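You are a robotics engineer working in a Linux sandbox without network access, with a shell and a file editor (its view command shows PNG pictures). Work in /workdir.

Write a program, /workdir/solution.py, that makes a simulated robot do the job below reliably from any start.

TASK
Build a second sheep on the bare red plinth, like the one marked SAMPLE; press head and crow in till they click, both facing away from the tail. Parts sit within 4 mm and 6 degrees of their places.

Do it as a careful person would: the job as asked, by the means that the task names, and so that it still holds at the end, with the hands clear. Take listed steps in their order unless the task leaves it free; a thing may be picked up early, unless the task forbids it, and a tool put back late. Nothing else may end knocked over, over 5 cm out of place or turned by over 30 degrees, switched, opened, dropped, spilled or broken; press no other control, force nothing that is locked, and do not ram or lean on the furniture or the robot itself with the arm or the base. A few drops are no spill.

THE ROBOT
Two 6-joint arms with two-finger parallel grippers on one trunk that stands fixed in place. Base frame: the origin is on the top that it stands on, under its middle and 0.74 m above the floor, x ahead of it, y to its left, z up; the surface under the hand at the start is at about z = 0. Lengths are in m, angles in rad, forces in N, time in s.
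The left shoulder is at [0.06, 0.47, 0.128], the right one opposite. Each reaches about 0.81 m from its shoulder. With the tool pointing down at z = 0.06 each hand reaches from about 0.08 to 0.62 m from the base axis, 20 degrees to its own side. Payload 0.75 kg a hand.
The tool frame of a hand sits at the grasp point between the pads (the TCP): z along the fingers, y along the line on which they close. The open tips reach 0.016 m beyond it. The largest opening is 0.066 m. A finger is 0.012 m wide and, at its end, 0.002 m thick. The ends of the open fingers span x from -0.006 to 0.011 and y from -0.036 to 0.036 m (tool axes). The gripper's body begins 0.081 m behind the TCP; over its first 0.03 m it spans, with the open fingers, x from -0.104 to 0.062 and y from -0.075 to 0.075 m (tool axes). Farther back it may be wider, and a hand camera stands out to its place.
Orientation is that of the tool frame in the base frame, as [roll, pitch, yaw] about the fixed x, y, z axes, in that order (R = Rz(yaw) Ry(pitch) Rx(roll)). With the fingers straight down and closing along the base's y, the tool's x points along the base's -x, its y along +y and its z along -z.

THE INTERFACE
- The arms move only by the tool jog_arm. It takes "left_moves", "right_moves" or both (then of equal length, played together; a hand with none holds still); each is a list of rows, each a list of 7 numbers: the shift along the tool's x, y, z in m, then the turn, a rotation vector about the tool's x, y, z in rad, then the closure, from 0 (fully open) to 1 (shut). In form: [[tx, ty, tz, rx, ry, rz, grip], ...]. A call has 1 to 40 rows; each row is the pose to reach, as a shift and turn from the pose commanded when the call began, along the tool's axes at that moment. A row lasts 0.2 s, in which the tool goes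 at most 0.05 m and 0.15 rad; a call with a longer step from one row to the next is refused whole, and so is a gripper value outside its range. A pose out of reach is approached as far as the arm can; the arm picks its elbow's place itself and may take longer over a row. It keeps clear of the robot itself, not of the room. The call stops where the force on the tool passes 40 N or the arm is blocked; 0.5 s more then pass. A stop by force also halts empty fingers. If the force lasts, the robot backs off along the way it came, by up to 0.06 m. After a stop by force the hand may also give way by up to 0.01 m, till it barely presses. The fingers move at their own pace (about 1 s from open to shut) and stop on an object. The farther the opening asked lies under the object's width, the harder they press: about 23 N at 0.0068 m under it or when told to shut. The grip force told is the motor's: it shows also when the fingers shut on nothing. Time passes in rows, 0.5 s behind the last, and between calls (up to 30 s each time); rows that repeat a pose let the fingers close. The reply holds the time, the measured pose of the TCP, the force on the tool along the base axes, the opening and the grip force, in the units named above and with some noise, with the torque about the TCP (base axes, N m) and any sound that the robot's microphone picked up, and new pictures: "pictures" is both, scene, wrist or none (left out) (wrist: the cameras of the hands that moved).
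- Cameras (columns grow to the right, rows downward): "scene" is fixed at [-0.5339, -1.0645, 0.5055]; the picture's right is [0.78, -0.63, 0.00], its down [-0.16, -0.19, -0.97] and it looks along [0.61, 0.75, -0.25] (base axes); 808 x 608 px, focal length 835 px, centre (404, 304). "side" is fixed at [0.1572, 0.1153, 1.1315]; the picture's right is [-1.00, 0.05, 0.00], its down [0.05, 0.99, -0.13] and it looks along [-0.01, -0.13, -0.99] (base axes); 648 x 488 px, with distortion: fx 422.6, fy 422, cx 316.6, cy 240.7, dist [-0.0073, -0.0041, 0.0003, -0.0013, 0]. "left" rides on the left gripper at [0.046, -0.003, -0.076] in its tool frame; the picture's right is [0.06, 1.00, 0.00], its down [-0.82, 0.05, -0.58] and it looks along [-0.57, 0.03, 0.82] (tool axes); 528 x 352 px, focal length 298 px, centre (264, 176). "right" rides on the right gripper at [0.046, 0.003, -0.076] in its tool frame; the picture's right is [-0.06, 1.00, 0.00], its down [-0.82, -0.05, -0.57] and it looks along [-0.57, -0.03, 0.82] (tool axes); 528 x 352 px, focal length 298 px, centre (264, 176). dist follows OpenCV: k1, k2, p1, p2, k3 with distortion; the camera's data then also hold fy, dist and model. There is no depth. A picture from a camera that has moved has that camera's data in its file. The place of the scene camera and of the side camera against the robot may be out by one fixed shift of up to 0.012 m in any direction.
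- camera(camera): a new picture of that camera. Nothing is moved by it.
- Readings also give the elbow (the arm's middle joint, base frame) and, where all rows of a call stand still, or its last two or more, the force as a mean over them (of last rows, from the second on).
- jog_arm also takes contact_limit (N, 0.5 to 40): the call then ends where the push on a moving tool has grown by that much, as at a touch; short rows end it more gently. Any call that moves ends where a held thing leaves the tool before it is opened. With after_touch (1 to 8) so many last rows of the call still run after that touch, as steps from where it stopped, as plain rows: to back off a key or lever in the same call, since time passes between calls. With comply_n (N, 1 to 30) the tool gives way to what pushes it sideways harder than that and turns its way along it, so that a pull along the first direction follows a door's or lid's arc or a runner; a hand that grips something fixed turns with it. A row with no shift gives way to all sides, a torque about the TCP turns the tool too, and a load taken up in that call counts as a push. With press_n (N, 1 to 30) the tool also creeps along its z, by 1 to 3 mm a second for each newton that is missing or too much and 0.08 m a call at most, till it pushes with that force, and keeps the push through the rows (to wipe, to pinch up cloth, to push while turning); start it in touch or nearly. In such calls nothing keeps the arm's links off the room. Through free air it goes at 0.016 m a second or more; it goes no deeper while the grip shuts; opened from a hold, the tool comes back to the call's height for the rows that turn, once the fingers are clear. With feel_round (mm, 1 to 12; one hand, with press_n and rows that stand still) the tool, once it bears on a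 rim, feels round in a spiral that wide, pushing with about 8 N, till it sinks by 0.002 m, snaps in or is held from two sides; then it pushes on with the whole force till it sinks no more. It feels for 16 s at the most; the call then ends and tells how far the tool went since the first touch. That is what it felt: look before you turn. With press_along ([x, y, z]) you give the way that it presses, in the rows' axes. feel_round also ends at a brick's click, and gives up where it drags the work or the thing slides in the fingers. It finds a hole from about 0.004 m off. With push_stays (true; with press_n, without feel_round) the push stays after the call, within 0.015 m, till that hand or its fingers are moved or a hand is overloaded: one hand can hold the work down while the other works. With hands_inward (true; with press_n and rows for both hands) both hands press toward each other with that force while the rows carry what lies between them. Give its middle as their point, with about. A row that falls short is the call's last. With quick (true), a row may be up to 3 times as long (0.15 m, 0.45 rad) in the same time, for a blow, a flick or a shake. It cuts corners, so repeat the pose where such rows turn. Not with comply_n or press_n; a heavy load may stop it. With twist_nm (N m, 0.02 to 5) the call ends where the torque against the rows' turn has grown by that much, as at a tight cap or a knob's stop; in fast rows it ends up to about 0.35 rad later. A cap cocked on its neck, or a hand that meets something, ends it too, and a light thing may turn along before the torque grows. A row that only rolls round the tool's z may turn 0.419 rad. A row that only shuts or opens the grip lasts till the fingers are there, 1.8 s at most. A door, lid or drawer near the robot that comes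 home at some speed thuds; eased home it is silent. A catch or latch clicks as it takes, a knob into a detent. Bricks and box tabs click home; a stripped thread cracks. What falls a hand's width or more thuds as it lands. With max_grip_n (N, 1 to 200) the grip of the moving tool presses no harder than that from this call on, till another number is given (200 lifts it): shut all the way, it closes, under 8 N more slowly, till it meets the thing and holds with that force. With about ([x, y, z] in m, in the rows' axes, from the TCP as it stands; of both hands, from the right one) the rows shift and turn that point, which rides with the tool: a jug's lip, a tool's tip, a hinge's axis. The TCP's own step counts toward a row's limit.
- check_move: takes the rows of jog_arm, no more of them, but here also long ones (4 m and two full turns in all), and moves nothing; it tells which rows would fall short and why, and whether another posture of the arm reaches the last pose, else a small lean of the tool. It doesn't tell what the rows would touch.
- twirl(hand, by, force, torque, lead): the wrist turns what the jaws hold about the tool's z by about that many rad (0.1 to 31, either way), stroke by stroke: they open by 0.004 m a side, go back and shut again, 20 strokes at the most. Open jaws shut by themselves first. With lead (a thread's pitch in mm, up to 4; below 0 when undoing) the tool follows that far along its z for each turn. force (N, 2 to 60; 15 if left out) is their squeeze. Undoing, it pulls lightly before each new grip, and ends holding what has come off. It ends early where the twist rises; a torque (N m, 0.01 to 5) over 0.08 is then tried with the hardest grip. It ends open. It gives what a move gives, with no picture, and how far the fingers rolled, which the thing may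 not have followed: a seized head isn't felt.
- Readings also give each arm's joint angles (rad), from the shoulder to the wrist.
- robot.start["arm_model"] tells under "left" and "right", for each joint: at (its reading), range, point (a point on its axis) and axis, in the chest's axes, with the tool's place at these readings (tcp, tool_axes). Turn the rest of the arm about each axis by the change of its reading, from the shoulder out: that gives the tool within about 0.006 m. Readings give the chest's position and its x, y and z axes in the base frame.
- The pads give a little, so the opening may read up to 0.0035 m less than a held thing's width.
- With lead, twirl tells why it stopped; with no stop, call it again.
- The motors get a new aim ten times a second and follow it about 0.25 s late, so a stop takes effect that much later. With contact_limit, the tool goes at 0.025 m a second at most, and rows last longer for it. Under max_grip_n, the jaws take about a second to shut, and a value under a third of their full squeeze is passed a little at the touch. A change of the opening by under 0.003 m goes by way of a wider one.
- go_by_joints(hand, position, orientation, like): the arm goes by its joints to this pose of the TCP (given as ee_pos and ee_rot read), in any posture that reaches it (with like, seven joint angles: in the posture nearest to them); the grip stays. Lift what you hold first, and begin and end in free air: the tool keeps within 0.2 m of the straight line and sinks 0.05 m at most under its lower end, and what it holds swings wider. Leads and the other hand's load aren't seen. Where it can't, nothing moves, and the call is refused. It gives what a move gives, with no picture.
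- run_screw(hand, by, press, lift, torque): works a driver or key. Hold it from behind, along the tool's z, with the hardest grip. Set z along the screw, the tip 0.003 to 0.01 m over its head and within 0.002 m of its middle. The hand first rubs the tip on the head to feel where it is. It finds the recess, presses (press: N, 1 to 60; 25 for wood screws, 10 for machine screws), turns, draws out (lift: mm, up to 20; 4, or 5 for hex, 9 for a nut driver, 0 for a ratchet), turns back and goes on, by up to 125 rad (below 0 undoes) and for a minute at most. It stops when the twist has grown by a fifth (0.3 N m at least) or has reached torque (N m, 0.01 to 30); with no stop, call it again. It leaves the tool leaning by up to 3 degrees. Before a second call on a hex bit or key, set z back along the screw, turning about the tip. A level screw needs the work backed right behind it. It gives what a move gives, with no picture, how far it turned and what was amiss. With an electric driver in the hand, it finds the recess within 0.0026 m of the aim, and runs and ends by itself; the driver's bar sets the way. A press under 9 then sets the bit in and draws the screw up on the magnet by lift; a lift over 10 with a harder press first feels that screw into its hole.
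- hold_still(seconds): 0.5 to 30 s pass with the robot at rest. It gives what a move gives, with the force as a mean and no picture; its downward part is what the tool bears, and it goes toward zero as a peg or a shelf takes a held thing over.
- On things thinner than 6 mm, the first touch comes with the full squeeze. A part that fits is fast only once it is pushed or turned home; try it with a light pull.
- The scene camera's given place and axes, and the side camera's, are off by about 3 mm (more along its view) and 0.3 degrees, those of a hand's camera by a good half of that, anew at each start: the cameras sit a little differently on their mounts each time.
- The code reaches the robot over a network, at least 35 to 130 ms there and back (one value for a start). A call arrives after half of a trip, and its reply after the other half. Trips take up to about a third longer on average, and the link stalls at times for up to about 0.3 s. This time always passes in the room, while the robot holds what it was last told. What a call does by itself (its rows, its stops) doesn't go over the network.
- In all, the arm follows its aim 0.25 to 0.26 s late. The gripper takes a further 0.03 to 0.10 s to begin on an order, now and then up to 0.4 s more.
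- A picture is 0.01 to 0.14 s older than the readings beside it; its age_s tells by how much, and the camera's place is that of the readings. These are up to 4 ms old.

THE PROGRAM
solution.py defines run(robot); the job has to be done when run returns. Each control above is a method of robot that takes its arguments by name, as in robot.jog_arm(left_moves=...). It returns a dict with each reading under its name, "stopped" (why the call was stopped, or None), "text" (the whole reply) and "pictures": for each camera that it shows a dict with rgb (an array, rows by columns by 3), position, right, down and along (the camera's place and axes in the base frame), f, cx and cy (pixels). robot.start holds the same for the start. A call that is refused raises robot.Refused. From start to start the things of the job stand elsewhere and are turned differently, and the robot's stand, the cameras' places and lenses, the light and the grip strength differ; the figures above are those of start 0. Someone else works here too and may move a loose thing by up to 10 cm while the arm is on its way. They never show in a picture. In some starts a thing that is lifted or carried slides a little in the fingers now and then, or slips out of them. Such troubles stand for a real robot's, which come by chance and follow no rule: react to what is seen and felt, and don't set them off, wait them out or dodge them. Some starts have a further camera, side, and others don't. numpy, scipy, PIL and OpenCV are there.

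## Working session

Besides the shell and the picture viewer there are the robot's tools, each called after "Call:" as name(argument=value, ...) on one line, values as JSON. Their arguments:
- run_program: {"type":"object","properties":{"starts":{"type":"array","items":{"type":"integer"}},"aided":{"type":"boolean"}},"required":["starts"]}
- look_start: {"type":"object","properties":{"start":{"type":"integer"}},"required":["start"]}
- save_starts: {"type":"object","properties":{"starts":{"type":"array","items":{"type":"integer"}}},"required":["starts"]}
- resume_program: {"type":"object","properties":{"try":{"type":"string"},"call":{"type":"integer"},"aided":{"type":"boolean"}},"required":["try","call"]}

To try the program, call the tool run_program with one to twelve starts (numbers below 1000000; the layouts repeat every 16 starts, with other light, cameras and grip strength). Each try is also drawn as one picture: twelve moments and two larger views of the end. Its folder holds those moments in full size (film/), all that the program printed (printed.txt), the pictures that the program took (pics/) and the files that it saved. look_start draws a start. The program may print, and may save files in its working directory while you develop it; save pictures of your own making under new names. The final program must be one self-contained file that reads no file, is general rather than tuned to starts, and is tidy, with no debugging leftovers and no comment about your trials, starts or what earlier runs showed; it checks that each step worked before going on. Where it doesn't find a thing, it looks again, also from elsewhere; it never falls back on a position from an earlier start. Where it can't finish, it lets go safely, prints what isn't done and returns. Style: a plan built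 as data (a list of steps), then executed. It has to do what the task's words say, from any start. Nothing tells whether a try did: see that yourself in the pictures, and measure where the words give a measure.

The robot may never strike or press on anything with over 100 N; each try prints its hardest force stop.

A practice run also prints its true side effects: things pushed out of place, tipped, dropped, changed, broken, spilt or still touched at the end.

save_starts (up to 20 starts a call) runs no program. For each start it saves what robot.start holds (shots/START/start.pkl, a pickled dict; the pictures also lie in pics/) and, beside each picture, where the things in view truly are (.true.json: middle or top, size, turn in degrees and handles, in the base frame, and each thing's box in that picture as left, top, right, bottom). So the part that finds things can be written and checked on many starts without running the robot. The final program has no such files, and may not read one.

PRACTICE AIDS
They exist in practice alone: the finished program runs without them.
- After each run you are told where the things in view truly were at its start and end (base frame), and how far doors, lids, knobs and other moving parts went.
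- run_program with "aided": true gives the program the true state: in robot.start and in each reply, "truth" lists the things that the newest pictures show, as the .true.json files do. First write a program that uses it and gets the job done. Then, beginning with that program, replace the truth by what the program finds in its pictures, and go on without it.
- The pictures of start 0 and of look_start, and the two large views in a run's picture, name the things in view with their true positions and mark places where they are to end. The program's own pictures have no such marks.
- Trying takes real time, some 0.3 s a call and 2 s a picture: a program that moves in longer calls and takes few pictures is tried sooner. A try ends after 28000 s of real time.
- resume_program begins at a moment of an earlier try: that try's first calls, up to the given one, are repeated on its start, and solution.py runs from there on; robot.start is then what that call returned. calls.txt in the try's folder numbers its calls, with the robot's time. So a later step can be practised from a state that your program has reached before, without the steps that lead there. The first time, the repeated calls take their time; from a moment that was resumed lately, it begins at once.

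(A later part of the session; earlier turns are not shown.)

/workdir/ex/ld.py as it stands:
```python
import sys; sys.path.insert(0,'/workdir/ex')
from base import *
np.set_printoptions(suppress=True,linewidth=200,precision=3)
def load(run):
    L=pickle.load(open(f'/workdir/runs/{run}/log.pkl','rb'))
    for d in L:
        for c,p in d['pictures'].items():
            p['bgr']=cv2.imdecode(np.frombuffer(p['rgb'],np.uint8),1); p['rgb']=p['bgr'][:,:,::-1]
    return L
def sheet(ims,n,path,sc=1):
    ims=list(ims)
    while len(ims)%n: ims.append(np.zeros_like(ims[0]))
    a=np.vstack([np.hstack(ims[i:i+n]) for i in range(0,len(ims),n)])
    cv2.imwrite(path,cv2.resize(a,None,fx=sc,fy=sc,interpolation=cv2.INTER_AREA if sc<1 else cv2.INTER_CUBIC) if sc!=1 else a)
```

```bash
cd /workdir; cat src/j_plan.py src/f_world.py src/c_things.py
```

```text
# -------------------------------------------------------------------- plan

@dataclass(frozen=True)
class Step:
    """A step is worked on till it is done; one that isn't needed is passed over after its attempts."""
    text: str
    act: object
    done: object
    attempts: int = 10
    needed: bool = True


def plan_for(builder):
    world = builder.world

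    def steps_for(part, name):
        yield Step(f"put {name} in place", lambda: builder.fit(part), lambda: part.on is part.host)
        if part.name in SOCKETS:
            yield Step(f"turn {name} away from the tail", lambda: builder.face(part), lambda: faces_ahead(part))
        yield Step(f"press {name} home", lambda: builder.press(part), lambda: part.home)

    def ready_step(part):
        return Step(f"lay the {part.name} ready", lambda: builder.lay_ready(part), lambda: part in builder.ready, 4, False)

    names = ["leg 1", "leg 2", "leg 3", "leg 4", "the body", "the head", "the crow"]
    return [Step("lift the arms", builder.lift_arms, lambda: builder.lifted),
            Step("find the things", builder.survey, lambda: all(t.T is not None or t.rests for t in world.loose)),
            ready_step(world.head),
            ready_step(world.crow),
            *[step for part, name in zip(world.parts, names) for step in steps_for(part, name)],
            Step("clear the hands", builder.clear_hands, lambda: builder.clear)]


def execute(builder, plan):
    """Work on the first step that isn't done, till all are done or a needed one has used up its attempts."""
    tried, upset = Counter(), False
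    while step := next((s for s in plan if not s.done() and (s.needed or tried[s] < s.attempts)), None):
        tried[step] += 1
        if tried[step] > step.attempts:
            builder.give_up()
            print("Not done:", "; ".join(s.text for s in plan[plan.index(step):-1] or [step]))
            return
        try:
            if upset:
                builder.recover()
                tried[step] -= 1
            else:
                step.act()
            upset = False
        except Setback as setback:
            print(f"{step.text}: {setback}")
            upset = True
    print("The second sheep is built.")


def run(robot):
    builder = Builder(robot)
    execute(builder, plan_for(builder))


# ------------------------------------------------------------- calibration

CAMERA_DOUBT = spread(0.15, np.array([0.6, 0.6, 1.2]))


class Calibration:
    """A Kalman filter for the joints' reading errors and the places of upright landmarks."""

    def __init__(self, arms, landmarks):
        self.slots = {arm: np.arange(7) + 7 * k for k, arm in enumerate(arms)}
        self.slots.update({thing: np.arange(3) + 7 * len(arms) + 3 * k for k, thing in enumerate(landmarks)})
        sigmas = [0.5, 0.8, 0.8, 2.5, 2.5, 2.5, 0.05] * len(arms)
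        self.P = np.diag(np.r_[np.array(sigmas) * DEG, np.ones(3 * len(landmarks))] ** 2)
        self.x, self.placed = np.zeros(len(self.P)), set()

    def camera(self, view, x):
        return view.arm.tool_at(view.q, x[self.slots[view.arm]]) @ view.arm.mount

    def slopes(self, function, x, slots):
        J, base = np.zeros((6, len(x))), function(x)
        for k in slots:
            J[:, k] = between(base, function(x + 1e-5 * np.eye(len(x))[k])) / 1e-5
        return J

    def refresh(self, view):
        """Give a view the best present pose of its camera, and that pose's covariance."""
        J = self.slopes(lambda x: self.camera(view, x), self.x, self.slots[view.arm])
        view.T, view.doubt = self.camera(view, self.x), CAMERA_DOUBT + J @ self.P @ J.T

    def learn(self, thing, sighting):
        view, mine = sighting.view, self.slots[thing]
        A = carry(sighting.T)
        K = np.linalg.inv(sighting.H + np.linalg.inv(A @ CAMERA_DOUBT @ A.T))
        H, g = sighting.H - sighting.H @ K @ sighting.H, sighting.g - sighting.H @ K @ sighting.g
        best = np.linalg.solve(H + 1e-2 * np.eye(6), g)

        def expected(x):
            return inv(self.camera(view, x)) @ pose(rz(x[mine[2]]), (*x[mine[:2]], 0))

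        for moved in [False] * (thing in self.placed) + [True]:
            start, P = self.x.copy(), self.P.copy()
            if moved:
                T = view.T @ sighting.T
                start[mine], P[mine], P[:, mine] = (*T[:2, 3], heading(T)), 0, 0
                P[mine, mine] = 1
            x, prior = start, np.linalg.inv(P)
            for _ in range(3):
                J = self.slopes(expected, x, [*mine, *self.slots[view.arm]])
                miss = best - between(sighting.T, expected(x))
                x = x + np.linalg.solve(prior + J.T @ H @ J, prior @ (start - x) + J.T @ H @ miss)
            miss = best - between(sighting.T, expected(x))
            if miss @ H @ miss + (x - start) @ prior @ (x - start) < 20:
                self.x, self.P = x, np.linalg.inv(prior + J.T @ H @ J)
                self.placed.add(thing)
                view.arm.errors = x[self.slots[view.arm]]
                self.refresh(view)
                return


# ------------------------------------------------------------------- world

@dataclass(eq=False)
class Thing:
    """T is in the base frame, or in that of the thing or arm that it is on.

    A thing with rests can lie in any way, most likely in one of those; the others stand upright.
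    A part belongs at a seat on its host, and is home once it is known to be fast there.
    """
    name: str
    shape: Shape
    colour: str
    mark: str
    rests: tuple = ()
    symmetry: int = 1
    T: np.ndarray = None
    on: object = None
    host: object = None
    seat: np.ndarray = None
    home: bool = False
    sighting: Sighting = None
    lost: bool = False

    @property
    def pose(self):
        if self.on is None:
            return self.T
        return (self.on.tool if isinstance(self.on, Arm) else self.on.pose) @ self.T

    def put(self, T, on=None):
        self.on, self.sighting, self.lost, self.home = on, None, False, False
        self.T = T if on is None else inv(on.tool if isinstance(on, Arm) else on.pose) @ T

    def fixed_to(self, other):
        return self is other or self.home and self.on.fixed_to(other)

    @property
    def misfit(self):
        """Its pose in the frame of its seat."""
        return inv(self.host.pose @ self.seat) @ self.pose

    @property
    def middle(self):
        return apply(self.pose, self.shape.middle)

    @property
    def bottom(self):
        return apply(self.pose, self.shape.points)[:, 2].min()


def lying(up):
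    """An orientation in which the given axis of a thing points up."""
    up = unit(np.array(up, float))
    return turn(unit(np.cross(up, UP)) * angle(up, UP))


def around(centres, radius, inside=True):
    """A test for places: are they within a radius of one of the centres, or of none?"""
    return lambda places: inside == (norm(places[:, None, :2] - np.reshape(centres, (-1, 3))[:, :2]) < radius).any(1)


RESTS = {"head": tuple(lying((-0.382, side * 0.839, 0.388)) for side in (-1, 1)),
         "crow": tuple(lying((0.125, side * 0.991, 0.035)) for side in (-1, 1)),
         "leg": (rx(np.pi / 2),),
         "body": tuple(rx(k * np.pi / 2) for k in range(4))}


class World:
    """What is known of the things on the bench."""

    def __init__(self, arms):
        self.rack = Thing("rack", RACK, "wood", "black", symmetry=4)
        self.block = Thing("block", BLOCK, "wood", "hole", symmetry=2)
        self.sample = Thing("sample", SAMPLE, "red", "black")
        self.plinth = Thing("plinth", PLINTH, "red", "hole", symmetry=2)
        self.lantern = Thing("lantern", LANTERN, "black", "black")
        self.body = Thing("body", BODY, "wool", "hole", host=self.plinth, seat=BODY_SEAT)
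        self.head, self.crow = (Thing(name, shape, "black", "black", RESTS[name], host=self.body, seat=socket(name))
                                for name, shape in (("head", HEAD), ("crow", CROW)))
        self.legs = [Thing("leg", LEG, "black", "black", T=shift(x * MM, y * MM, RACK_FLOOR * MM), on=self.rack,
                           home=True, host=self.plinth, seat=leg_seat(k)) for k, (x, y) in enumerate(RACK_HOLES)]
        self.trunk = Thing("trunk", TRUNK, "other", "other", T=shift())
        self.fittings = Thing("fittings", FITTINGS, "other", "other")
        self.loose = [self.rack, self.sample, self.plinth, self.block, self.body, self.lantern, self.head, self.crow]
        self.parts = [*self.legs, self.body, self.head, self.crow]
        self.arms, self.foreseen = arms, []
        self.calibration = Calibration(arms, [self.rack, self.sample, self.plinth, self.block])
        self.corner, self.rng = np.array([0.65, 0.55]), np.random.default_rng(0)

    @property
    def things(self):
        def known(thing):
            return thing.T is not None and (not isinstance(thing.on, Thing) or known(thing.on))
        return list(filter(known, [*self.loose, *self.legs, self.trunk, self.fittings, *self.foreseen]))

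    def place(self, part):
        """The pose that a part has, or will have, in its seat."""
        host = part.host
        return (host.pose if host.host in (None, host.on) else self.place(host)) @ part.seat

    @contextlib.contextmanager
    def foreseeing(self, part):
        """Count on the parts that go in before a part, as if they were in their places already."""
        earlier = [other for other in self.parts[:self.parts.index(part)] if other.on is not other.host]
        self.foreseen = [replace(other, T=self.place(other), on=None) for other in earlier]
        try:
            yield
        finally:
            self.foreseen = []

    def whole(self, thing):
        """The shape of a thing with all that is fixed to it."""
        fixed = [solid.moved(inv(thing.pose) @ part.pose if thing.T is not None else part.T)
                 for part in self.parts if part is not thing and part.fixed_to(thing) for solid in part.shape.solids]
        return Shape(thing.shape.solids + fixed) if fixed else thing.shape

    def others(self, thing, view):
        """The things that may hide a thing in a view."""
        return [(other.shape, other.pose) for other in self.things if not other.fixed_to(thing) and not other.lost
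                and not (isinstance(other.on, Arm) and other.on is not view.arm)]

    def unclaimed(self, thing, view, colours, border):
        """The part of a view in which no other thing shows one of the colours."""
        taken = np.zeros_like(view.free)
        for shape, T in self.others(thing, view):
            for solid in shape.solids:
                if solid.colour in colours:
                    view.paint(taken, solid, inv(view.T) @ T, 1)
        return view.free * (1 - cv2.dilate(taken, np.ones((border, border), np.uint8)))

    def on_bench(self, places):
        return ((places[:, :2] > (0.03, -0.45)) & (places[:, :2] < self.corner + 0.03)).all(1)

    def floor_at(self, places):
        """The height of the flat top under each place."""
        floor = np.zeros(len(places))
        for thing in (self.block, self.rack, self.plinth):
            if thing.T is not None:
                over = (np.abs(apply(inv(thing.pose), places)[:, :2]) < thing.shape.high[:2]).all(1)
                floor[over] = thing.shape.high[2]
        return floor

    def convincing(self, thing, fit, least):
        samples, mark = (45, thing.colour) if thing.rests else (110, thing.mark)
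        return fit.support > least and fit.matched() > samples * least and fit.share(mark) > 0.8 * least

    def accept(self, thing, fit):
        """Take a fit as the thing's place. What a new calibration shifts is shifted with it."""
        for sighting in fit.sightings:
            if thing in self.calibration.slots and sighting.matches.sum() > 40:
                self.calibration.learn(thing, sighting)
        last = fit.sightings[-1]
        while thing.home:
            thing, last = thing.on, replace(last, T=last.T @ inv(thing.T))
        thing.put(last.view.T @ last.T, thing.on)
        if thing.on is None:
            thing.sighting = last
        for other in self.loose + self.legs:
            if other.sighting:
                self.calibration.refresh(other.sighting.view)
                other.T = other.sighting.view.T @ other.sighting.T
        if self.rack.T is not None:
            self.fittings.T = shift(*self.rack.T[:2, 3])
            self.corner = self.rack.T[:2, 3] + WALLS

    def in_sight(self, thing, view):
        """How many contour samples of a thing a view should show."""
        back = inv(view.T)
        others = [(shape, back @ P) for shape, P in self.others(thing, view)]
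        return len(contour(self.whole(thing), back @ thing.pose, view, others).points)

    def prior(self, thing, T, degrees, millimetres):
        """A pose and its covariance, given how a thing can turn and slide on what bears it."""
        if isinstance(thing.on, Arm):
            A = carry(shift(*-PAD) @ thing.T)
            creep = max(0.8, millimetres - 3)
            pinched = A @ spread(np.array([0.25, 1, 0.25]) * degrees, np.array([creep, 0.4, creep])) @ A.T
            slide, spin = np.r_[0, 0, 0, T[2, :3] * millimetres * MM], np.r_[UP * degrees * DEG, 0, 0, 0]
            return T, pinched + np.outer(slide, slide) + np.outer(spin, spin)
        if thing.home or thing.on is None and not thing.rests:
            height = (inv(self.plinth.pose) @ T)[2, 3] if thing.home else 0
            return upright(T, height), level_spread(T, (0.02, 0.02, degrees), (millimetres, millimetres, 0.1))
        if thing.on:
            misfit = inv(self.place(thing)) @ T
            T = self.place(thing) @ pose(rz(heading(misfit)), UP * misfit[2, 3])
            return T, level_spread(T, (1.5, 1.5, degrees), (0.7, 0.7, millimetres))
        return T, level_spread(T, (degrees / 2, degrees / 2, degrees), (millimetres, millimetres, millimetres / 2))

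    def refit(self, thing, views, degrees=4, millimetres=8, T=None, starts=1):
        """Fit a thing near where it is thought to be; a poor fit is begun again from poses round about."""
        for view in views:
            self.calibration.refresh(view)
            if thing.on and not thing.home:
                view.doubt = spread(0.05, 0.3)
        T, doubt = self.prior(thing, thing.pose if T is None else T, degrees, millimetres)
        shape, others, best = self.whole(thing), self.others(thing, views[-1]), None
        for start in range(starts):
            first = nudge(T, np.linalg.cholesky(doubt) @ self.rng.normal(size=6) * 1.3) if start else T
            fit = fit_pose(shape, T, views, doubt, (12, 8, 6, 4, 3, 2, 2), others, first)
            if best is None or fit.support > best.support + 0.02:
                best = fit
            if best.support > 0.78:
                break
        return best

    def search(self, thing, views, where=None, least=0.45):
        """The best fit of a thing in the views, at the places that pass the test where; None if none convinces."""
        masks = []
        for view in views:
            self.calibration.refresh(view)
            masks.append(self.unclaimed(thing, view, (thing.colour, "other"), 5))
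            masks[-1][[0, -1]], masks[-1][:, [0, -1]] = 0, 0
        count = 6000 if thing.rests else 1500
        known = 0.0 if thing.T is None else heading(thing.T)
        orientations = turn((known + self.rng.uniform(-np.pi, np.pi, (count, 1)) / thing.symmetry) * UP)
        if thing.rests:
            tumbles = Rotation.random(count // 2, random_state=self.rng).as_matrix()
            orientations = orientations @ np.concatenate([self.rng.choice(thing.rests, count // 2), tumbles])

        def allowed(places):
            return self.on_bench(places) & (where(places) if where else True)

        shape, floor_at = self.whole(thing), self.floor_at if thing.rests else None
        places = propose(shape, thing.colour, views[-1], masks[-1], orientations, floor_at, self.rng)
        kept = np.nonzero(allowed(places))[0]
        freedom, count = ((1, 1, 1, 1, 1, 0.7), 6) if thing.rests else ((0, 0, 1, 1, 1, 0), 3)
        guesses = [thing.pose] if thing.T is not None else []
        guesses += sift(shape, orientations[kept], places[kept], views, masks, freedom, count, self.rng)
        fits = [self.refit(thing, views, 24 if thing.rests else 10, 10, T) for T in guesses]
        if fits and thing is self.body:
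            best = max(fits, key=lambda fit: fit.merit).T
            fits += [self.refit(thing, views, 5, 3, best @ flip) for flip in BODY_FLIPS[:3 if thing.rests else 1]]
        fits = [fit for fit in fits if self.convincing(thing, fit, least) and allowed(fit.T[None, :3, 3])[0]]
        return max(fits, key=lambda fit: fit.merit, default=None)

    def search_hand(self, thing, view):
        """Fits of a thing that may have slid, swung or rolled between the fingers."""
        tool, mask, noise = thing.on.tool, view.free.copy(), self.rng.normal(size=(3, 6000, 3))
        mask[[0, -1]], mask[:, [0, -1]] = 0, 0
        swings = turn(noise[0] * (4, 25, 4) * DEG)
        Rs = tool[:3, :3] @ swings @ thing.T[:3, :3] @ turn(noise[1] * UP * 20 * DEG)
        ps = apply(tool, PAD + swings @ (thing.T[:3, 3] - PAD) + noise[2] * (4, 1, 6) * MM)
        guesses = sift(thing.shape, Rs, ps, [view], [mask], (0.5, 0.5, 0.5, 0.2, 0.2, 0.2), 6, self.rng)
        return [self.refit(thing, [view], 12, 7, T, starts=3) for T in [thing.pose, *guesses]]

    def notice(self, view):
        """Bring the upright things in a view up to date, and with them the calibration."""
        for thing in self.loose:
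            self.calibration.refresh(view)
            if thing.T is None or thing.lost or thing.rests or thing.on or self.in_sight(thing, view) < 60:
                continue
            fit = self.refit(thing, [view])
            if fit.support < 0.65:
                fit = self.search(thing, [view], around([thing.middle], 0.13))
            if fit and fit.support > 0.55:
                self.accept(thing, fit)


# ------------------------------------------------------------------ things
# Head and crow have their origin where the peg begins; x is the way they face.

PLINTH_TOP, RACK_TOP, BODY_TOP, BELLY = 40, 28, 60, 85
LEG_LENGTH, LEG_DEPTH, RACK_FLOOR, PEG_LENGTH = 80, 20, 8, 14
LEG_HOLES = [(31, 12.5), (31, -12.5), (-31, 12.5), (-31, -12.5)]
RACK_HOLES = [(26, 26), (26, -26), (-26, 26), (-26, -26)]
SOCKETS = {"head": 33, "crow": -24}

PEG = lathe("wood", [(2.8, -PEG_LENGTH), (4, 1.2 - PEG_LENGTH), (4, 0.5)])
HEAD = Shape([
    PEG,
    lathe("black", [(10.9, 0), (10.9, 22)]),
    ellipsoid("black", (12, 0, 28), (24.8, 12.8, 14), ry(17.5 * DEG)),
    *[ellipsoid("black", (-4, side * 18, 33), (5.4, 9.8, 2.4), rx(-side * 25.5 * DEG)) for side in (-1, 1)],
    ellipsoid("wool", (0, 0, 42), (11, 11, 6))])
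CROW = Shape([
    PEG,
    lathe("brown", [(8, 0), (8, 4)]),
    lathe("brown", [(3, 1), (3, 24)]),
    ellipsoid("black", (-2, 0, 26), (22.9, 9, 11.5), ry(-21.7 * DEG)),
    ellipsoid("black", (16, 0, 39.8), (8.45, 8.45, 8.45)),
    lathe("yellow", [(3.3, 0), (0.1, 12)], (24, 0, 40), ry(90 * DEG)),
    box("black", (-14.7, 14.7), (-2.9, 2.9), (-4, 4), (-30.5, 0, 17.5), ry(-22.9 * DEG))])
LEG = Shape([lathe("black", [(3.9, 0), (5, 1.2), (5, LEG_LENGTH - 1.2), (3.9, LEG_LENGTH)])])
BODY = Shape([
    pillow("wool", [(52.6, 23.8, 0), (58.3, 26.9, 8), (60.8, 28.2, 19), (61.3, 28.5, 30),
                    (60.8, 28.2, 41), (58.3, 26.9, 52), (52.6, 23.8, BODY_TOP)], 3.42),
    ellipsoid("wool", (-63.6, 0, 33.7), (9.3, 7.9, 13)),
    *[hole(x, 0, BODY_TOP, 5.25) for x in SOCKETS.values()], *[hole(x, y, 0, 5.5) for x, y in LEG_HOLES]])
PLINTH = Shape([box("red", (-90, 90), (-55, 55), (0, PLINTH_TOP)),
                *[hole(x, y, PLINTH_TOP, 5) for x, y in LEG_HOLES]])
RACK = Shape([box("wood", (-45, 45), (-45, 45), (0, RACK_TOP)), *[hole(x, y, RACK_TOP, 5.5) for x, y in RACK_HOLES]])
BLOCK = Shape([box("wood", (-70, 70), (-30, 30), (0, 24)), *[hole(x, 0, 24, 4) for x in (-45, 45)]])
LANTERN = Shape([lathe("black", [(82, 0), (82, 22)]), lathe("black", [(78, 150), (78, 163)]),
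                 lathe("other", [(72, 22), (72, 150)]), lathe("other", [(74, 163), (74, 190), (20, 229)])])


def leg_seat(k):
    return shift(*np.r_[LEG_HOLES[k], PLINTH_TOP - LEG_DEPTH] * MM)


def socket(name):
    return shift(SOCKETS[name] * MM, 0, BODY_TOP * MM)


BODY_SEAT = shift(z=BELLY * MM)
BODY_FLIPS = [pose(rz(np.pi)), *[pose(half(np.pi), UP * BODY_TOP * MM) for half in (rx, ry)]]
SAMPLE = Shape([solid.moved(T) for shape, T in [
    (PLINTH, shift()), *[(LEG, leg_seat(k)) for k in range(4)], (BODY, BODY_SEAT),
    (HEAD, BODY_SEAT @ socket("head")), (CROW, BODY_SEAT @ socket("crow"))]
    for solid in shape.solids if solid.colour not in ("hole", "wood")])

# The robot's own fixed parts, in the base frame.
SHOULDERS = {"left": np.array([0.06, 0.47, 0.128]), "right": np.array([0.06, -0.47, 0.128])}
TRUNK = Shape([
    lathe("other", [(45, 0), (45, 35), (30, 95)]),
    lathe("other", [(24, 0), (24, 560)], (0, 0, 70), ry(-20 * DEG)),
    *[lathe("other", profile, (x / MM, y / MM, 0)) for x, y, _ in SHOULDERS.values()
      for profile in ([(108, 0), (108, 15)], [(66, 0), (66, 85), (50, 160)])]])

# The bench's fittings, measured from the rack that is fixed to it.
WALLS = np.array([0.43, 0.325])
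FITTINGS = Shape([
    Solid("other", [(x, y, z) for x, z in ((258, 0), (430, 0), (430, 270), (365, 270)) for y in (-885, -455)]),
    lathe("other", [(35, 0), (35, 128)], (40, -745, 0))])


@functools.cache
def fingers(gap):
    """The tapered fingers, in the tool's frame, at an opening in mm."""
    return Shape([Solid("black", [(x, side * (gap / 2 + y), z) for z, xs, ys in
                                  ((16.4, (-1.5, 8.5), (0, 1.8)), (-30, (-16.8, 17.8), (3.9, 21.8)))
                                  for x in xs for y in ys]) for side in (-1, 1)])


@functools.cache
def knuckles(gap):
    return Shape([Solid("black", [(x, side * (gap / 2 + y), z) for z, xs, ys in
                                  ((-30, (-18, 19), (2.5, 22)), (-47, (-26, 29), (3, 25)),
                                   (-58, (-28, 30), (3, 25)), (-85, (-20, 20), (3, 25)))
                                  for x in xs for y in ys]) for side in (-1, 1)])


PALM = Shape([box("other", (-24, 24), (-79, 79), (-116, -77)), box("other", (-36, 36), (-42, 42), (-235, -77)),
              box("other", (20, 66), (-20, 20), (-120, -64)), box("other", (-116, -20), (-29, 29), (-150, -84))])
PAD, FINGERTIP = np.array([3.5, 0, 11]) * MM, 16.4 * MM
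```

```bash
cd /workdir; ls runs | tail -30; cat runs/020_start38/trace.txt | tail -80; cat ex/dev.py
```

```text
018_start40
018_start41
018_start42
018_start43
018_start44
018_start46
019_start38
019_start39
019_start48
019_start49
019_start50
019_start51
019_start53
019_start54
019_start55
019_start57
019_start61
019_start63
020_start38
020_start49
020_start50
020_start52
020_start53
020_start55
020_start56
020_start58
020_start59
020_start60
020_start61
020_start63
c283 search sample s=0.64/70 m=0.53 at [574.  85.  97.] tilt 0
c283 plinth s=0.93/157 m=0.00 [-0.  0.  0.] [-0. -0. -0.]
c283 body s=0.96/182 m=0.83 [ 0.2  0.1 -0.1] [-0.4 -0.1  0.2]
c283 sits body [0. 0. 0.][0. 0. 0.] home=True
c283 --- 10 put the head in place (call 283)
c287 search head s=0.87/159 m=0.84 at [166. -35.  14.] tilt 67
c287 grip head 1.8s right cost 1.37 w22/36 at [-1. -1.  9.] slope 70 tilt 12
c291 head s=0.89/259 m=0.87 [0.2 0.3 0.5] [-0.5  0.5 -0.3]
c297 head s=0.88/155 m=0.88 [-0.2 -0.   0.3] [ 1.1  0.1 -0.1]
c299 grasped head gap 20.3
c301 head* s=0.88/132 m=0.90 [ 0.4  0.5 -0. ] [ 0.   0.4 -0.2]
c303 plinth s=0.77/69 m=0.67 [ 0.   0.2 -0.1] [ 0.7 -2.4  2.1]
c303 head* s=0.85/126 m=0.79 [-0.2  0.  -0.1] [ 0.   0.  -0.2]
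c305 body s=0.86/59 m=0.76 [-0.  -0.  -0.5] [-0.7 -0.3  0.6]
c305 head* s=0.94/135 m=0.91 [0.1 0.1 0.1] [-0.   0.1  0. ]
c321 lower goal 8 got 8.4 F[2. 2. 6.]
c323 lower goal 5.5 got 4.6 F[1. 1. 7.]
c328 body s=0.81/99 m=0.50 [-0.   0.1  0. ] [-0.3 -0.1 -0.9]
c328 head s=0.89/89 m=0.88 [ 0.2 -1.1  0.6] [-0.3  0.2  0.8]
c328 sits head [-0.3  0.2  6.3][ 0.2 -1.1  0.6] home=False
c328 --- 11 press the head home (call 328)
c331 body s=0.91/68 m=0.70 [0.  0.  0.1] [ 1.4 -0.7  0.3]
c331 head s=0.90/96 m=0.87 [ 0.9 -0.1 -0.2] [ 0.3 -0.2 -0.4]
c331 sits head [-0.   0.   5.9][ 1.  -1.2  0.4] home=False
c346 heard: snap
c348 --- 12 put the crow in place (call 348)
c352 search crow s=0.79/195 m=0.77 at [195.  90.   9.] tilt 87
c352 grip crow 5.7s left cost 2.10 w16/30 at [ 0. -1.  3.] slope 70 tilt 17
c355 crow s=0.80/316 m=0.78 [0.3 0.1 0. ] [ 0.5  0.1 -0.9]
c360 crow s=0.78/200 m=0.76 [-0.3  0.2  0.3] [-0.1 -0.1  0.2]
c362 grasped crow gap 14.9
c364 crow* s=0.81/187 m=0.79 [-0.2 -0.5  0.4] [ 0.1 -0.2  0.2]
c366 plinth s=0.86/74 m=0.68 [ 0.  -0.   0.2] [-0.2  0.4  0.6]
c366 crow* s=0.76/154 m=0.78 [-4.4 -1.1 -4. ] [ 0.  -0.3 -2.9]
c368 body s=0.83/80 m=0.65 [ 0.  -0.  -0.4] [-0.2  0.   0.6]
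c368 crow* s=0.79/147 m=0.77 [-0.1  0.1 -0.1] [-0.  -0.1  0.1]
c380 lower goal 8 got 7.3 F[ 1. -3.  3.]
c381 lower goal 6 got 6.3 F[ 0. -2.  4.]
c386 body s=0.83/116 m=0.23 [ 0.  -0.   0.2] [ 0.1 -0.5 -0.5]
c386 crow s=0.89/126 m=0.86 [-0.3 -0.3 -8.2] [-0.3  0.1  0. ]
c386 sits crow [0.2 0.2 1.5][  -0.5    0.1 -128.4] home=False
c386 --- 13 turn the crow away from the tail (call 386)
c389 body s=0.87/74 m=0.00 [-0.1  0.1  0.3] [-0.3 -0.2 -0.4]
c398 crow s=0.67/59 m=0.64 [ 1.1  0.8 -0.2] [ 0.1 -0.4  0.3]
c406 PRINT turn the crow away from the tail: the fingers shut to 0 mm on the crow
c406 --- 14 recover (call 406)
c407 --- 15 turn the crow away from the tail (call 407)
c409 PRINT turn the crow away from the tail: the left arm fell short
c409 --- 16 recover (call 409)
c411 --- 17 turn the crow away from the tail (call 411)
c413 PRINT turn the crow away from the tail: the left arm fell short
c413 --- 18 recover (call 413)
c415 --- 19 turn the crow away from the tail (call 415)
c417 PRINT turn the crow away from the tail: the left arm fell short
c417 --- 20 recover (call 417)
c419 --- 21 turn the crow away from the tail (call 419)
c421 PRINT turn the crow away from the tail: the left arm fell short
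c421 --- 22 recover (call 421)
c423 --- 23 turn the crow away from the tail (call 423)
c425 PRINT turn the crow away from the tail: the left arm fell short
c425 --- 24 recover (call 425)
c427 --- 25 turn the crow away from the tail (call 427)
c430 body s=0.78/38 m=0.00 [ 0.1 -0.  -0.1] [-0.2 -0.2 -0.2]
c439 crow s=0.71/58 m=0.69 [-0.2 -0.4 -0.1] [0.1 0.2 0. ]
c447 PRINT turn the crow away from the tail: the fingers shut to 0 mm on the crow
c447 --- 26 recover (call 447)
c449 --- 27 turn the crow away from the tail (call 449)
c452 body s=0.79/23 m=0.00 [-0.  -0.  -0.8] [ 0.2 -0.1 -0.2]
c461 crow s=0.67/66 m=0.65 [ 0.4  0.1 -5.8] [-0.1 -0.4  0.5]
c469 PRINT turn the crow away from the tail: the fingers shut to 0 mm on the crow
c469 --- 28 recover (call 469)
c470 --- 29 turn the crow away from the tail (call 470)
c472 PRINT turn the crow away from the tail: the left arm fell short
c472 --- 30 recover (call 472)
c474 --- 31 turn the crow away from the tail (call 474)
c476 PRINT turn the crow away from the tail: the left arm fell short
c476 --- 32 recover (call 476)
c479 PRINT Not done: turn the crow away from the tail; press the crow home
c479 --- 33 end (call 479)
c481 VERDICT l[-31 13 60] l[31 12 60] l[-31 -12 60] l[ 31 -13 60] b[ 6 -1 115]y-180t0 h[-45 0 162]y0t1 c[ 20 -5 164]y-135t0
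import pickle,time,io,os,traceback,builtins
class Rec:
    def __init__(s,robot):
        s._r=robot; s.Refused=robot.Refused; s.start=robot.start; s.log=[]; s.note=None; s.add('start',{},robot.start)
    def add(s,name,kw,r):
        d={k:v for k,v in r.items() if k not in('pictures','arm_model')}
        d['pictures']={c:{k:(cv2.imencode('.png',v[:,:,::-1])[1].tobytes() if k=='rgb' else v) for k,v in p.items()} for c,p in (r.get('pictures') or {}).items()}
        d['call']=name; d['kw']=kw; d['note']=s.note; s.log.append(d)
    def __getattr__(s,name):
        def f(**kw):
            r=getattr(s._r,name)(**kw); s.add(name,kw,r)
            for l in r['text'].split('\n'):
                if l.startswith('heard'): note(l)
            return r
        return f
    def save(s): pickle.dump(s.log,open('log.pkl','wb'))
def freeze(obj,robot):
    G={id(v):k for k,v in globals().items() if isinstance(v,(type,Shape)) and getattr(v,'__module__',None)==Shape.__module__}
    G[id(robot)]='ROBOT'; f=io.BytesIO()
    class P(pickle.Pickler):
        def persistent_id(s,o):
            if isinstance(o,np.ndarray) and o.size>100000: return 'NONE'
            if isinstance(o,bytes) and len(o)>20000: return 'NONE'
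            return G.get(id(o))
    P(f).dump(obj); return f.getvalue()
def thaw(b,robot):
    B=_thaw(b,robot); B.__dict__.setdefault('placed',set())
    for a in B.arms: a.__dict__.setdefault('clicked',False); a.__dict__.setdefault('taken_from',None)
    return B
def _thaw(b,robot):
    class U(pickle.Unpickler):
        def persistent_load(s,k): return None if k=='NONE' else robot if k=='ROBOT' else globals()[k]
    return U(io.BytesIO(b)).load()
TRACE=[]; DEV={}
def note(t): TRACE.append(f"c{len(DEV['robot'].log)-1} {t}")
def fmt(T): return f"{(T[:3,3]/MM).round(1)}{np.degrees(rotvec(T[:3,:3])).round(1)}"
def wrap_(owner,name,after):
    g=owner[name] if isinstance(owner,dict) else getattr(owner,name)
    def f(*a,**k):
        t=time.process_time(); r=g(*a,**k); DEV['dt']=time.process_time()-t; after(r,*a,**k); return r
    owner.__setitem__(name,f) if isinstance(owner,dict) else setattr(owner,name,f)
def _refit(f,W,thing,views,*a,starts=1,**k):
    if starts>1:
        d=between(thing.pose,f.sightings[-1].view.T@f.sightings[-1].T)
        note(f"{thing.name}{'*' if isinstance(thing.on,Arm) else ''} s={f.support:.2f}/{f.matched():.0f} m={f.share(thing.mark):.2f} {np.degrees(d[:3]).round(1)} {(d[3:]/MM).round(1)}")
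wrap_(World,'refit',_refit)
wrap_(World,'search',lambda f,W,t,views,*a,**k: note(f"search {t.name} "+(f"s={f.support:.2f}/{f.matched():.0f} m={f.share(t.mark):.2f} at {(apply(f.T,t.shape.middle)/MM).round()} tilt {np.degrees(angle(f.T[:3,2],UP)):.0f}" if f else '-')) if f or a or k else None)
wrap_(Builder,'examine',lambda r,B,t,view: note(f"sits {t.name} {fmt(t.misfit)} home={t.home}"))
wrap_(Builder,'lower',lambda r,B,arm,T,goal,push=0: note(f"lower goal {goal} got {r:.1f} F{arm.force.round()}"))
wrap_(Builder,'grasp',lambda r,B,arm,t,g,*a: note(f"grasped {t.name} gap {arm.gap:.1f}"))
wrap_(globals(),'best_grip',lambda r,W,t,*a: note(f"grip {t.name} {DEV['dt']:.1f}s "+(f"{r[1].hand} cost {r[0]:.2f} w{r[2].width}/{r[2].opening} at {(apply(r[2].T,PAD)/MM).round()} slope {np.degrees(angle(-r[2].T[:3,2],UP)):.0f} tilt {np.degrees(angle(-(t.pose@r[2].T)[:3,2],UP)):.0f}" if r[1] else 'NONE')))
def print(*a,**k):
    if DEV.get('robot'): note('PRINT '+' '.join(map(str,a)))
    builtins.print(*a,**k)
def verdict(robot):
    T={}
    for cam in ('scene','left'):
        for t in robot.camera(camera=cam).get('truth') or []: T[t['name'],tuple(t['centre'])]=t
    if not T: return
    g=lambda n:[t for k,t in T.items() if k[0]==n]; B=g('woolly sheep body')[0]; P=g('red drilled plinth')[0]; out=[]
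    F=inv(pose(rz(B['yaw']*DEG),(*P['centre'][:2],0)))
    for n in ('black dowel leg','woolly sheep body','black sheep head','wooden crow'):
        for t in g(n): out.append(f"{n.split()[-1][0]}{(apply(F,t['centre'])/MM).round().astype(int)}"+('' if 'leg' in n else f"y{np.degrees(wrap((t['yaw']-(P if t is B else B)['yaw'])*DEG)):.0f}t{t['tilt']}"))
    note('VERDICT '+re.sub(' +',' ',' '.join(out)))
def run(robot):
    robot=DEV['robot']=Rec(robot); t0=time.time(); np.set_printoptions(suppress=True,linewidth=150); C={}; calls=0
    try:
        if RESUME:
            calls,kind,b=pickle.load(open(f'/workdir/runs/{RESUME[0]}/checks.pkl','rb'))[RESUME[1]]; B=thaw(b,robot)
            for a in B.arms: a.reply=robot.start
        else: B=Builder(robot)
        def mark(text):
            C[len(C)]=(calls+len(robot.log)-1,text,freeze(B,robot)); note(f'--- {len(C)-1} {text} (call {calls+len(robot.log)-1})')
        def marked(text,f):
            def g():
                mark(text)
                if STOP and STOP in text: raise SystemExit
                f()
            return g
        rec=Builder.recover
        def recover(B): mark('recover'); rec(B)
        if RESUME and kind=='recover': rec(B)
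        Builder.recover=recover
        execute(B,[replace(s,act=marked(s.text,s.act)) for s in plan_for(B)]); mark('end')
    except SystemExit: pass
    except Exception as e:
        TRACE.append(traceback.format_exc()); print('FAILED',repr(e)[:200])
    finally:
        try: verdict(robot)
        except Exception as e: TRACE.append('no verdict '+repr(e))
        robot.save(); pickle.dump(C,open('checks.pkl','wb')); open('trace.txt','w').write('\n'.join(TRACE)+'\n'); builtins.print('wall',round(time.time()-t0))
```

```bash
cd /workdir; cat runs/020_start56/trace.txt | tail -60; cat ex/lib.py ex/hq.py ex/hj.py ex/p3.py
```

```text
c251 lower goal 9 got 8.3 F[ 1. -1.  4.]
c256 lower goal -1 got 1.1 F[ 1. -1. 13.]
c262 plinth s=0.75/101 m=0.00 [-0. -0. -0.] [ 0. -0. -0.]
c262 body s=0.92/176 m=0.83 [-0.1 -0.3  0.1] [ 0.2 -0.1  1.5]
c262 sits body [0. 0. 0.][0. 0. 0.] home=True
c262 --- 16 put the head in place (call 262)
c266 search block s=0.65/76 m=0.67 at [265. -20.  12.] tilt 0
c266 search head s=0.78/145 m=0.75 at [110.  49.  15.] tilt 67
c266 grip head 2.6s left cost 1.20 w22/36 at [-1. -1.  9.] slope 70 tilt 12
c269 head s=0.81/256 m=0.78 [0.  0.1 0.3] [ 0.2 -0.4 -0.6]
c274 head s=0.85/160 m=0.84 [-0.2  0.2 -0.2] [-0.2  0.3 -0.1]
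c276 grasped head gap 20.2
c278 head* s=0.92/151 m=0.93 [ 0.5  1.  -1.6] [0.1 0.2 0.2]
c280 plinth s=0.91/95 m=0.70 [-0.  -0.   0.4] [2.4 1.7 1.2]
c280 head* s=0.85/140 m=0.82 [-0.1 -0.1 -0. ] [ 0.   0.1 -0.1]
c282 body s=0.89/59 m=0.75 [ 0.  -0.1 -0.3] [-0.  -0.1  0.8]
c282 head* s=0.87/142 m=0.81 [ 0.1 -0.2 -0. ] [ 0.1 -0.   0.1]
c294 lower goal 8 got 7.5 F[ 2. -1.  7.]
c296 lower goal 5.5 got 6.3 F[ 3. -1.  8.]
c301 body s=0.87/102 m=0.33 [0.  0.  0.2] [ 0.6  0.1 -0.3]
c301 head s=0.84/98 m=0.81 [ 0.3 -0.7 -0.3] [-0.8 -0.3  1.1]
c301 sits head [-0.8 -0.3  6.6][ 0.3 -0.7 -0.3] home=False
c301 --- 17 press the head home (call 301)
c303 body s=0.78/32 m=0.00 [ 0.   0.  -0.9] [-2.9 -1.4 -0.7]
c303 head s=0.84/102 m=0.81 [0.1 0.6 0.9] [ 0.3  0.4 -0.3]
c303 sits head [-0.5  0.1  6.3][ 0.4 -0.1  0.7] home=False
c312 heard: snap
c314 --- 18 put the crow in place (call 314)
c318 PRINT put the crow in place: the right arm fell short
c318 --- 19 recover (call 318)
c320 --- 20 put the crow in place (call 320)
c321 PRINT put the crow in place: the right arm fell short
c321 --- 21 recover (call 321)
c323 --- 22 put the crow in place (call 323)
c324 PRINT put the crow in place: the right arm fell short
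c324 --- 23 recover (call 324)
c326 --- 24 put the crow in place (call 326)
c327 PRINT put the crow in place: the right arm fell short
c327 --- 25 recover (call 327)
c329 --- 26 put the crow in place (call 329)
c330 PRINT put the crow in place: the right arm fell short
c330 --- 27 recover (call 330)
c332 --- 28 put the crow in place (call 332)
c333 PRINT put the crow in place: the right arm fell short
c333 --- 29 recover (call 333)
c335 --- 30 put the crow in place (call 335)
c336 PRINT put the crow in place: the right arm fell short
c336 --- 31 recover (call 336)
c338 --- 32 put the crow in place (call 338)
c339 PRINT put the crow in place: the right arm fell short
c339 --- 33 recover (call 339)
c341 --- 34 put the crow in place (call 341)
c342 PRINT put the crow in place: the right arm fell short
c342 --- 35 recover (call 342)
c344 --- 36 put the crow in place (call 344)
c345 PRINT put the crow in place: the right arm fell short
c345 --- 37 recover (call 345)
c349 PRINT Not done: put the crow in place; turn the crow away from the tail; press the crow home
c349 --- 38 end (call 349)
c351 VERDICT l[-31 -12 60] l[-31 13 60] l[ 31 -13 60] l[31 12 60] b[ 5 0 115]y0t0 h[-45 2 162]y-1t2 c[-262 25 14]y11t79
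import sys,glob,pickle,time; sys.path.insert(0,'/workdir/ex')
from ld import load, sheet
exec(''.join(open(f).read() for f in sorted(glob.glob('/workdir/src/*.py'))))
def rpose(d,h): return pose(Rotation.from_euler('xyz',d[h+'_ee_rot']).as_matrix(),d[h+'_ee_pos'])
def history(L,h='left'):
    cmd=None; out=[]
    for i,d in enumerate(L):
        kw=d['kw']
        if d['call']=='go_by_joints' and kw['hand']==h: cmd=pose(Rotation.from_euler('xyz',kw['orientation']).as_matrix(),kw['position'])
        elif d['call']=='jog_arm' and h+'_moves' in kw:
            r=np.array(kw[h+'_moves'][-1]); cmd=nudge(cmd,np.r_[r[3:6],r[:3]])
            if d['stopped']: cmd=rpose(d,h)
        else: continue
        out.append((i,joints_for(h,cmd),joints_for(h,rpose(d,h)),d))
    return out
def draw(view,items,sc=1,crop=None,gam=.7,reach=3):
    im=(255*np.clip(view.rgb*.6,0,1)**gam).astype(np.uint8)[:,:,::-1]; im=cv2.resize(im,None,fx=sc,fy=sc,interpolation=cv2.INTER_CUBIC); U=[]
    for sh,T in items:
        e=contour(sh,T,view)
        if not len(e.points): continue
        o,w=find_edges(view,e,reach); U.append(e.pixels)
        for u,a,b in zip(e.pixels,o,w): cv2.circle(im,tuple(np.rint(((u+.5)*sc-.5)*8).astype(int)),6,(0,255,0) if b>.3 and abs(a)<1.3 else (0,0,255),-1,cv2.LINE_AA,3)
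    if crop:
        U=np.vstack(U) if U else np.array([[264,176]]); c=(U.min(0)+U.max(0))/2; x,y=np.clip((c-crop/2).astype(int),0,view.size-crop)*sc; im=im[y:y+crop*sc,x:x+crop*sc]
    return np.ascontiguousarray(im)
class Fake:
    def __init__(s,L): s.start=L[0]; s.cur=None
    def camera(s,camera): return s.cur
def replay(run,fit=True):
    """arms and a generator of views of a log"""
    L=load(run); r=Fake(L); arms={h:Arm(r,h) for h in('left','right')}
    def gen():
        for d in L[1:]:
            if d['call']!='camera':
                if 'time' in d:
                    for a in arms.values(): a.read(d)
                continue
            h=d['kw']['camera']; a=arms[h]; r.cur=d; v=a.snap(); v.d=d
            if a.grey is None: a.grey=v.grey
            if fit and a.mount_support<.7 and v.gap>60: a.fit_mount(v)
            a.mask_fingers(v); yield v
    return L,arms,gen()
NAMES={'plinth':'red drilled plinth','body':'woolly sheep body','head':'black sheep head','crow':'wooden crow','sample':'finished sample sheep','lantern':'black candle lantern'}
def truths(L):
    T={}
    for d in L:
        for t in d.get('truth') or []: T[t['name']]=t
    return T
class Replayer:
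    class Refused(Exception): pass
    def __init__(s,L): s.L=L; s.start=s.last=L[0]; s.i=0; s.note=None; s.arms=[]
    def save(s): pass
    log=property(lambda s: range(s.i+1))
    def camera(s,camera):
        while True:
            s.i+=1
            if s.i>=len(s.L): raise SystemExit('log ends')
            d=s.L[s.i]
            if d['call']=='camera': return d
            s.last=d
            for a in s.arms: a.read(d)
    def __getattr__(s,name):
        def f(**kw):
            if s.i+1>=len(s.L): raise SystemExit('log ends')
            if s.L[s.i+1]['call']!='camera': s.i+=1; s.last=s.L[s.i]
            return s.last
        return f
_ai=Arm.__init__
def _ai2(self,robot,hand):
    _ai(self,robot,hand)
    if isinstance(robot,Replayer): robot.arms.append(self)
Arm.__init__=_ai2
# hq.py RUN lo hi [hand]: commanded and measured tool poses per call
from lib import *
L=load(sys.argv[1]); h=sys.argv[4] if len(sys.argv)>4 else 'left'
for i,c,q,d in history(L,h):
    if int(sys.argv[2])<=i<=int(sys.argv[3]):
        print(i,len(d['kw'].get(h+'_moves',[])),'cmd',(skeleton(h,c)[2][:3,3]/MM).round(1),'at',(np.array(d[h+'_ee_pos'])/MM).round(1),'q-c',np.degrees(q-c).round(2),'F',np.round(d[h+'_contact_force']),'gap',round(d[h+'_finger_gap']/MM,1),d['stopped'] or '', d.get('sound') or '')
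# hj.py RUN lo hi [hand]: commanded and measured joints per call
from lib import *
L=load(sys.argv[1]); h=sys.argv[4] if len(sys.argv)>4 else 'left'
for i,c,q,d in history(L,h):
    if int(sys.argv[2])<=i<=int(sys.argv[3]):
        j=np.degrees(np.array(d[h+'_joint angles']))
        print(i,len(d['kw'].get(h+'_moves',[])),'c',np.degrees(c[[1,2,4]]).round(2),'q',np.degrees(q[[1,2,4]]).round(2),'j',j[[1,3,5]].round(1),'at',(np.array(d[h+'_ee_pos'])/MM).round(1),'F',np.round(d[h+'_contact_force']),'t',round(d['time'],1))
import re
def sub(f,a,b,n=1):
    p='/workdir/src/'+f; s=open(p).read(); assert s.count(a)>=1,(f,a[:60]); assert n==0 or s.count(a)==n,(f,a[:60],s.count(a)); open(p,'w').write(s.replace(a,b))
def between(f,a,b,new):
    p='/workdir/src/'+f; s=open(p).read(); i=s.index(a); j=s.index(b,i) if b else len(s); open(p,'w').write(s[:i]+new+s[j:])
```

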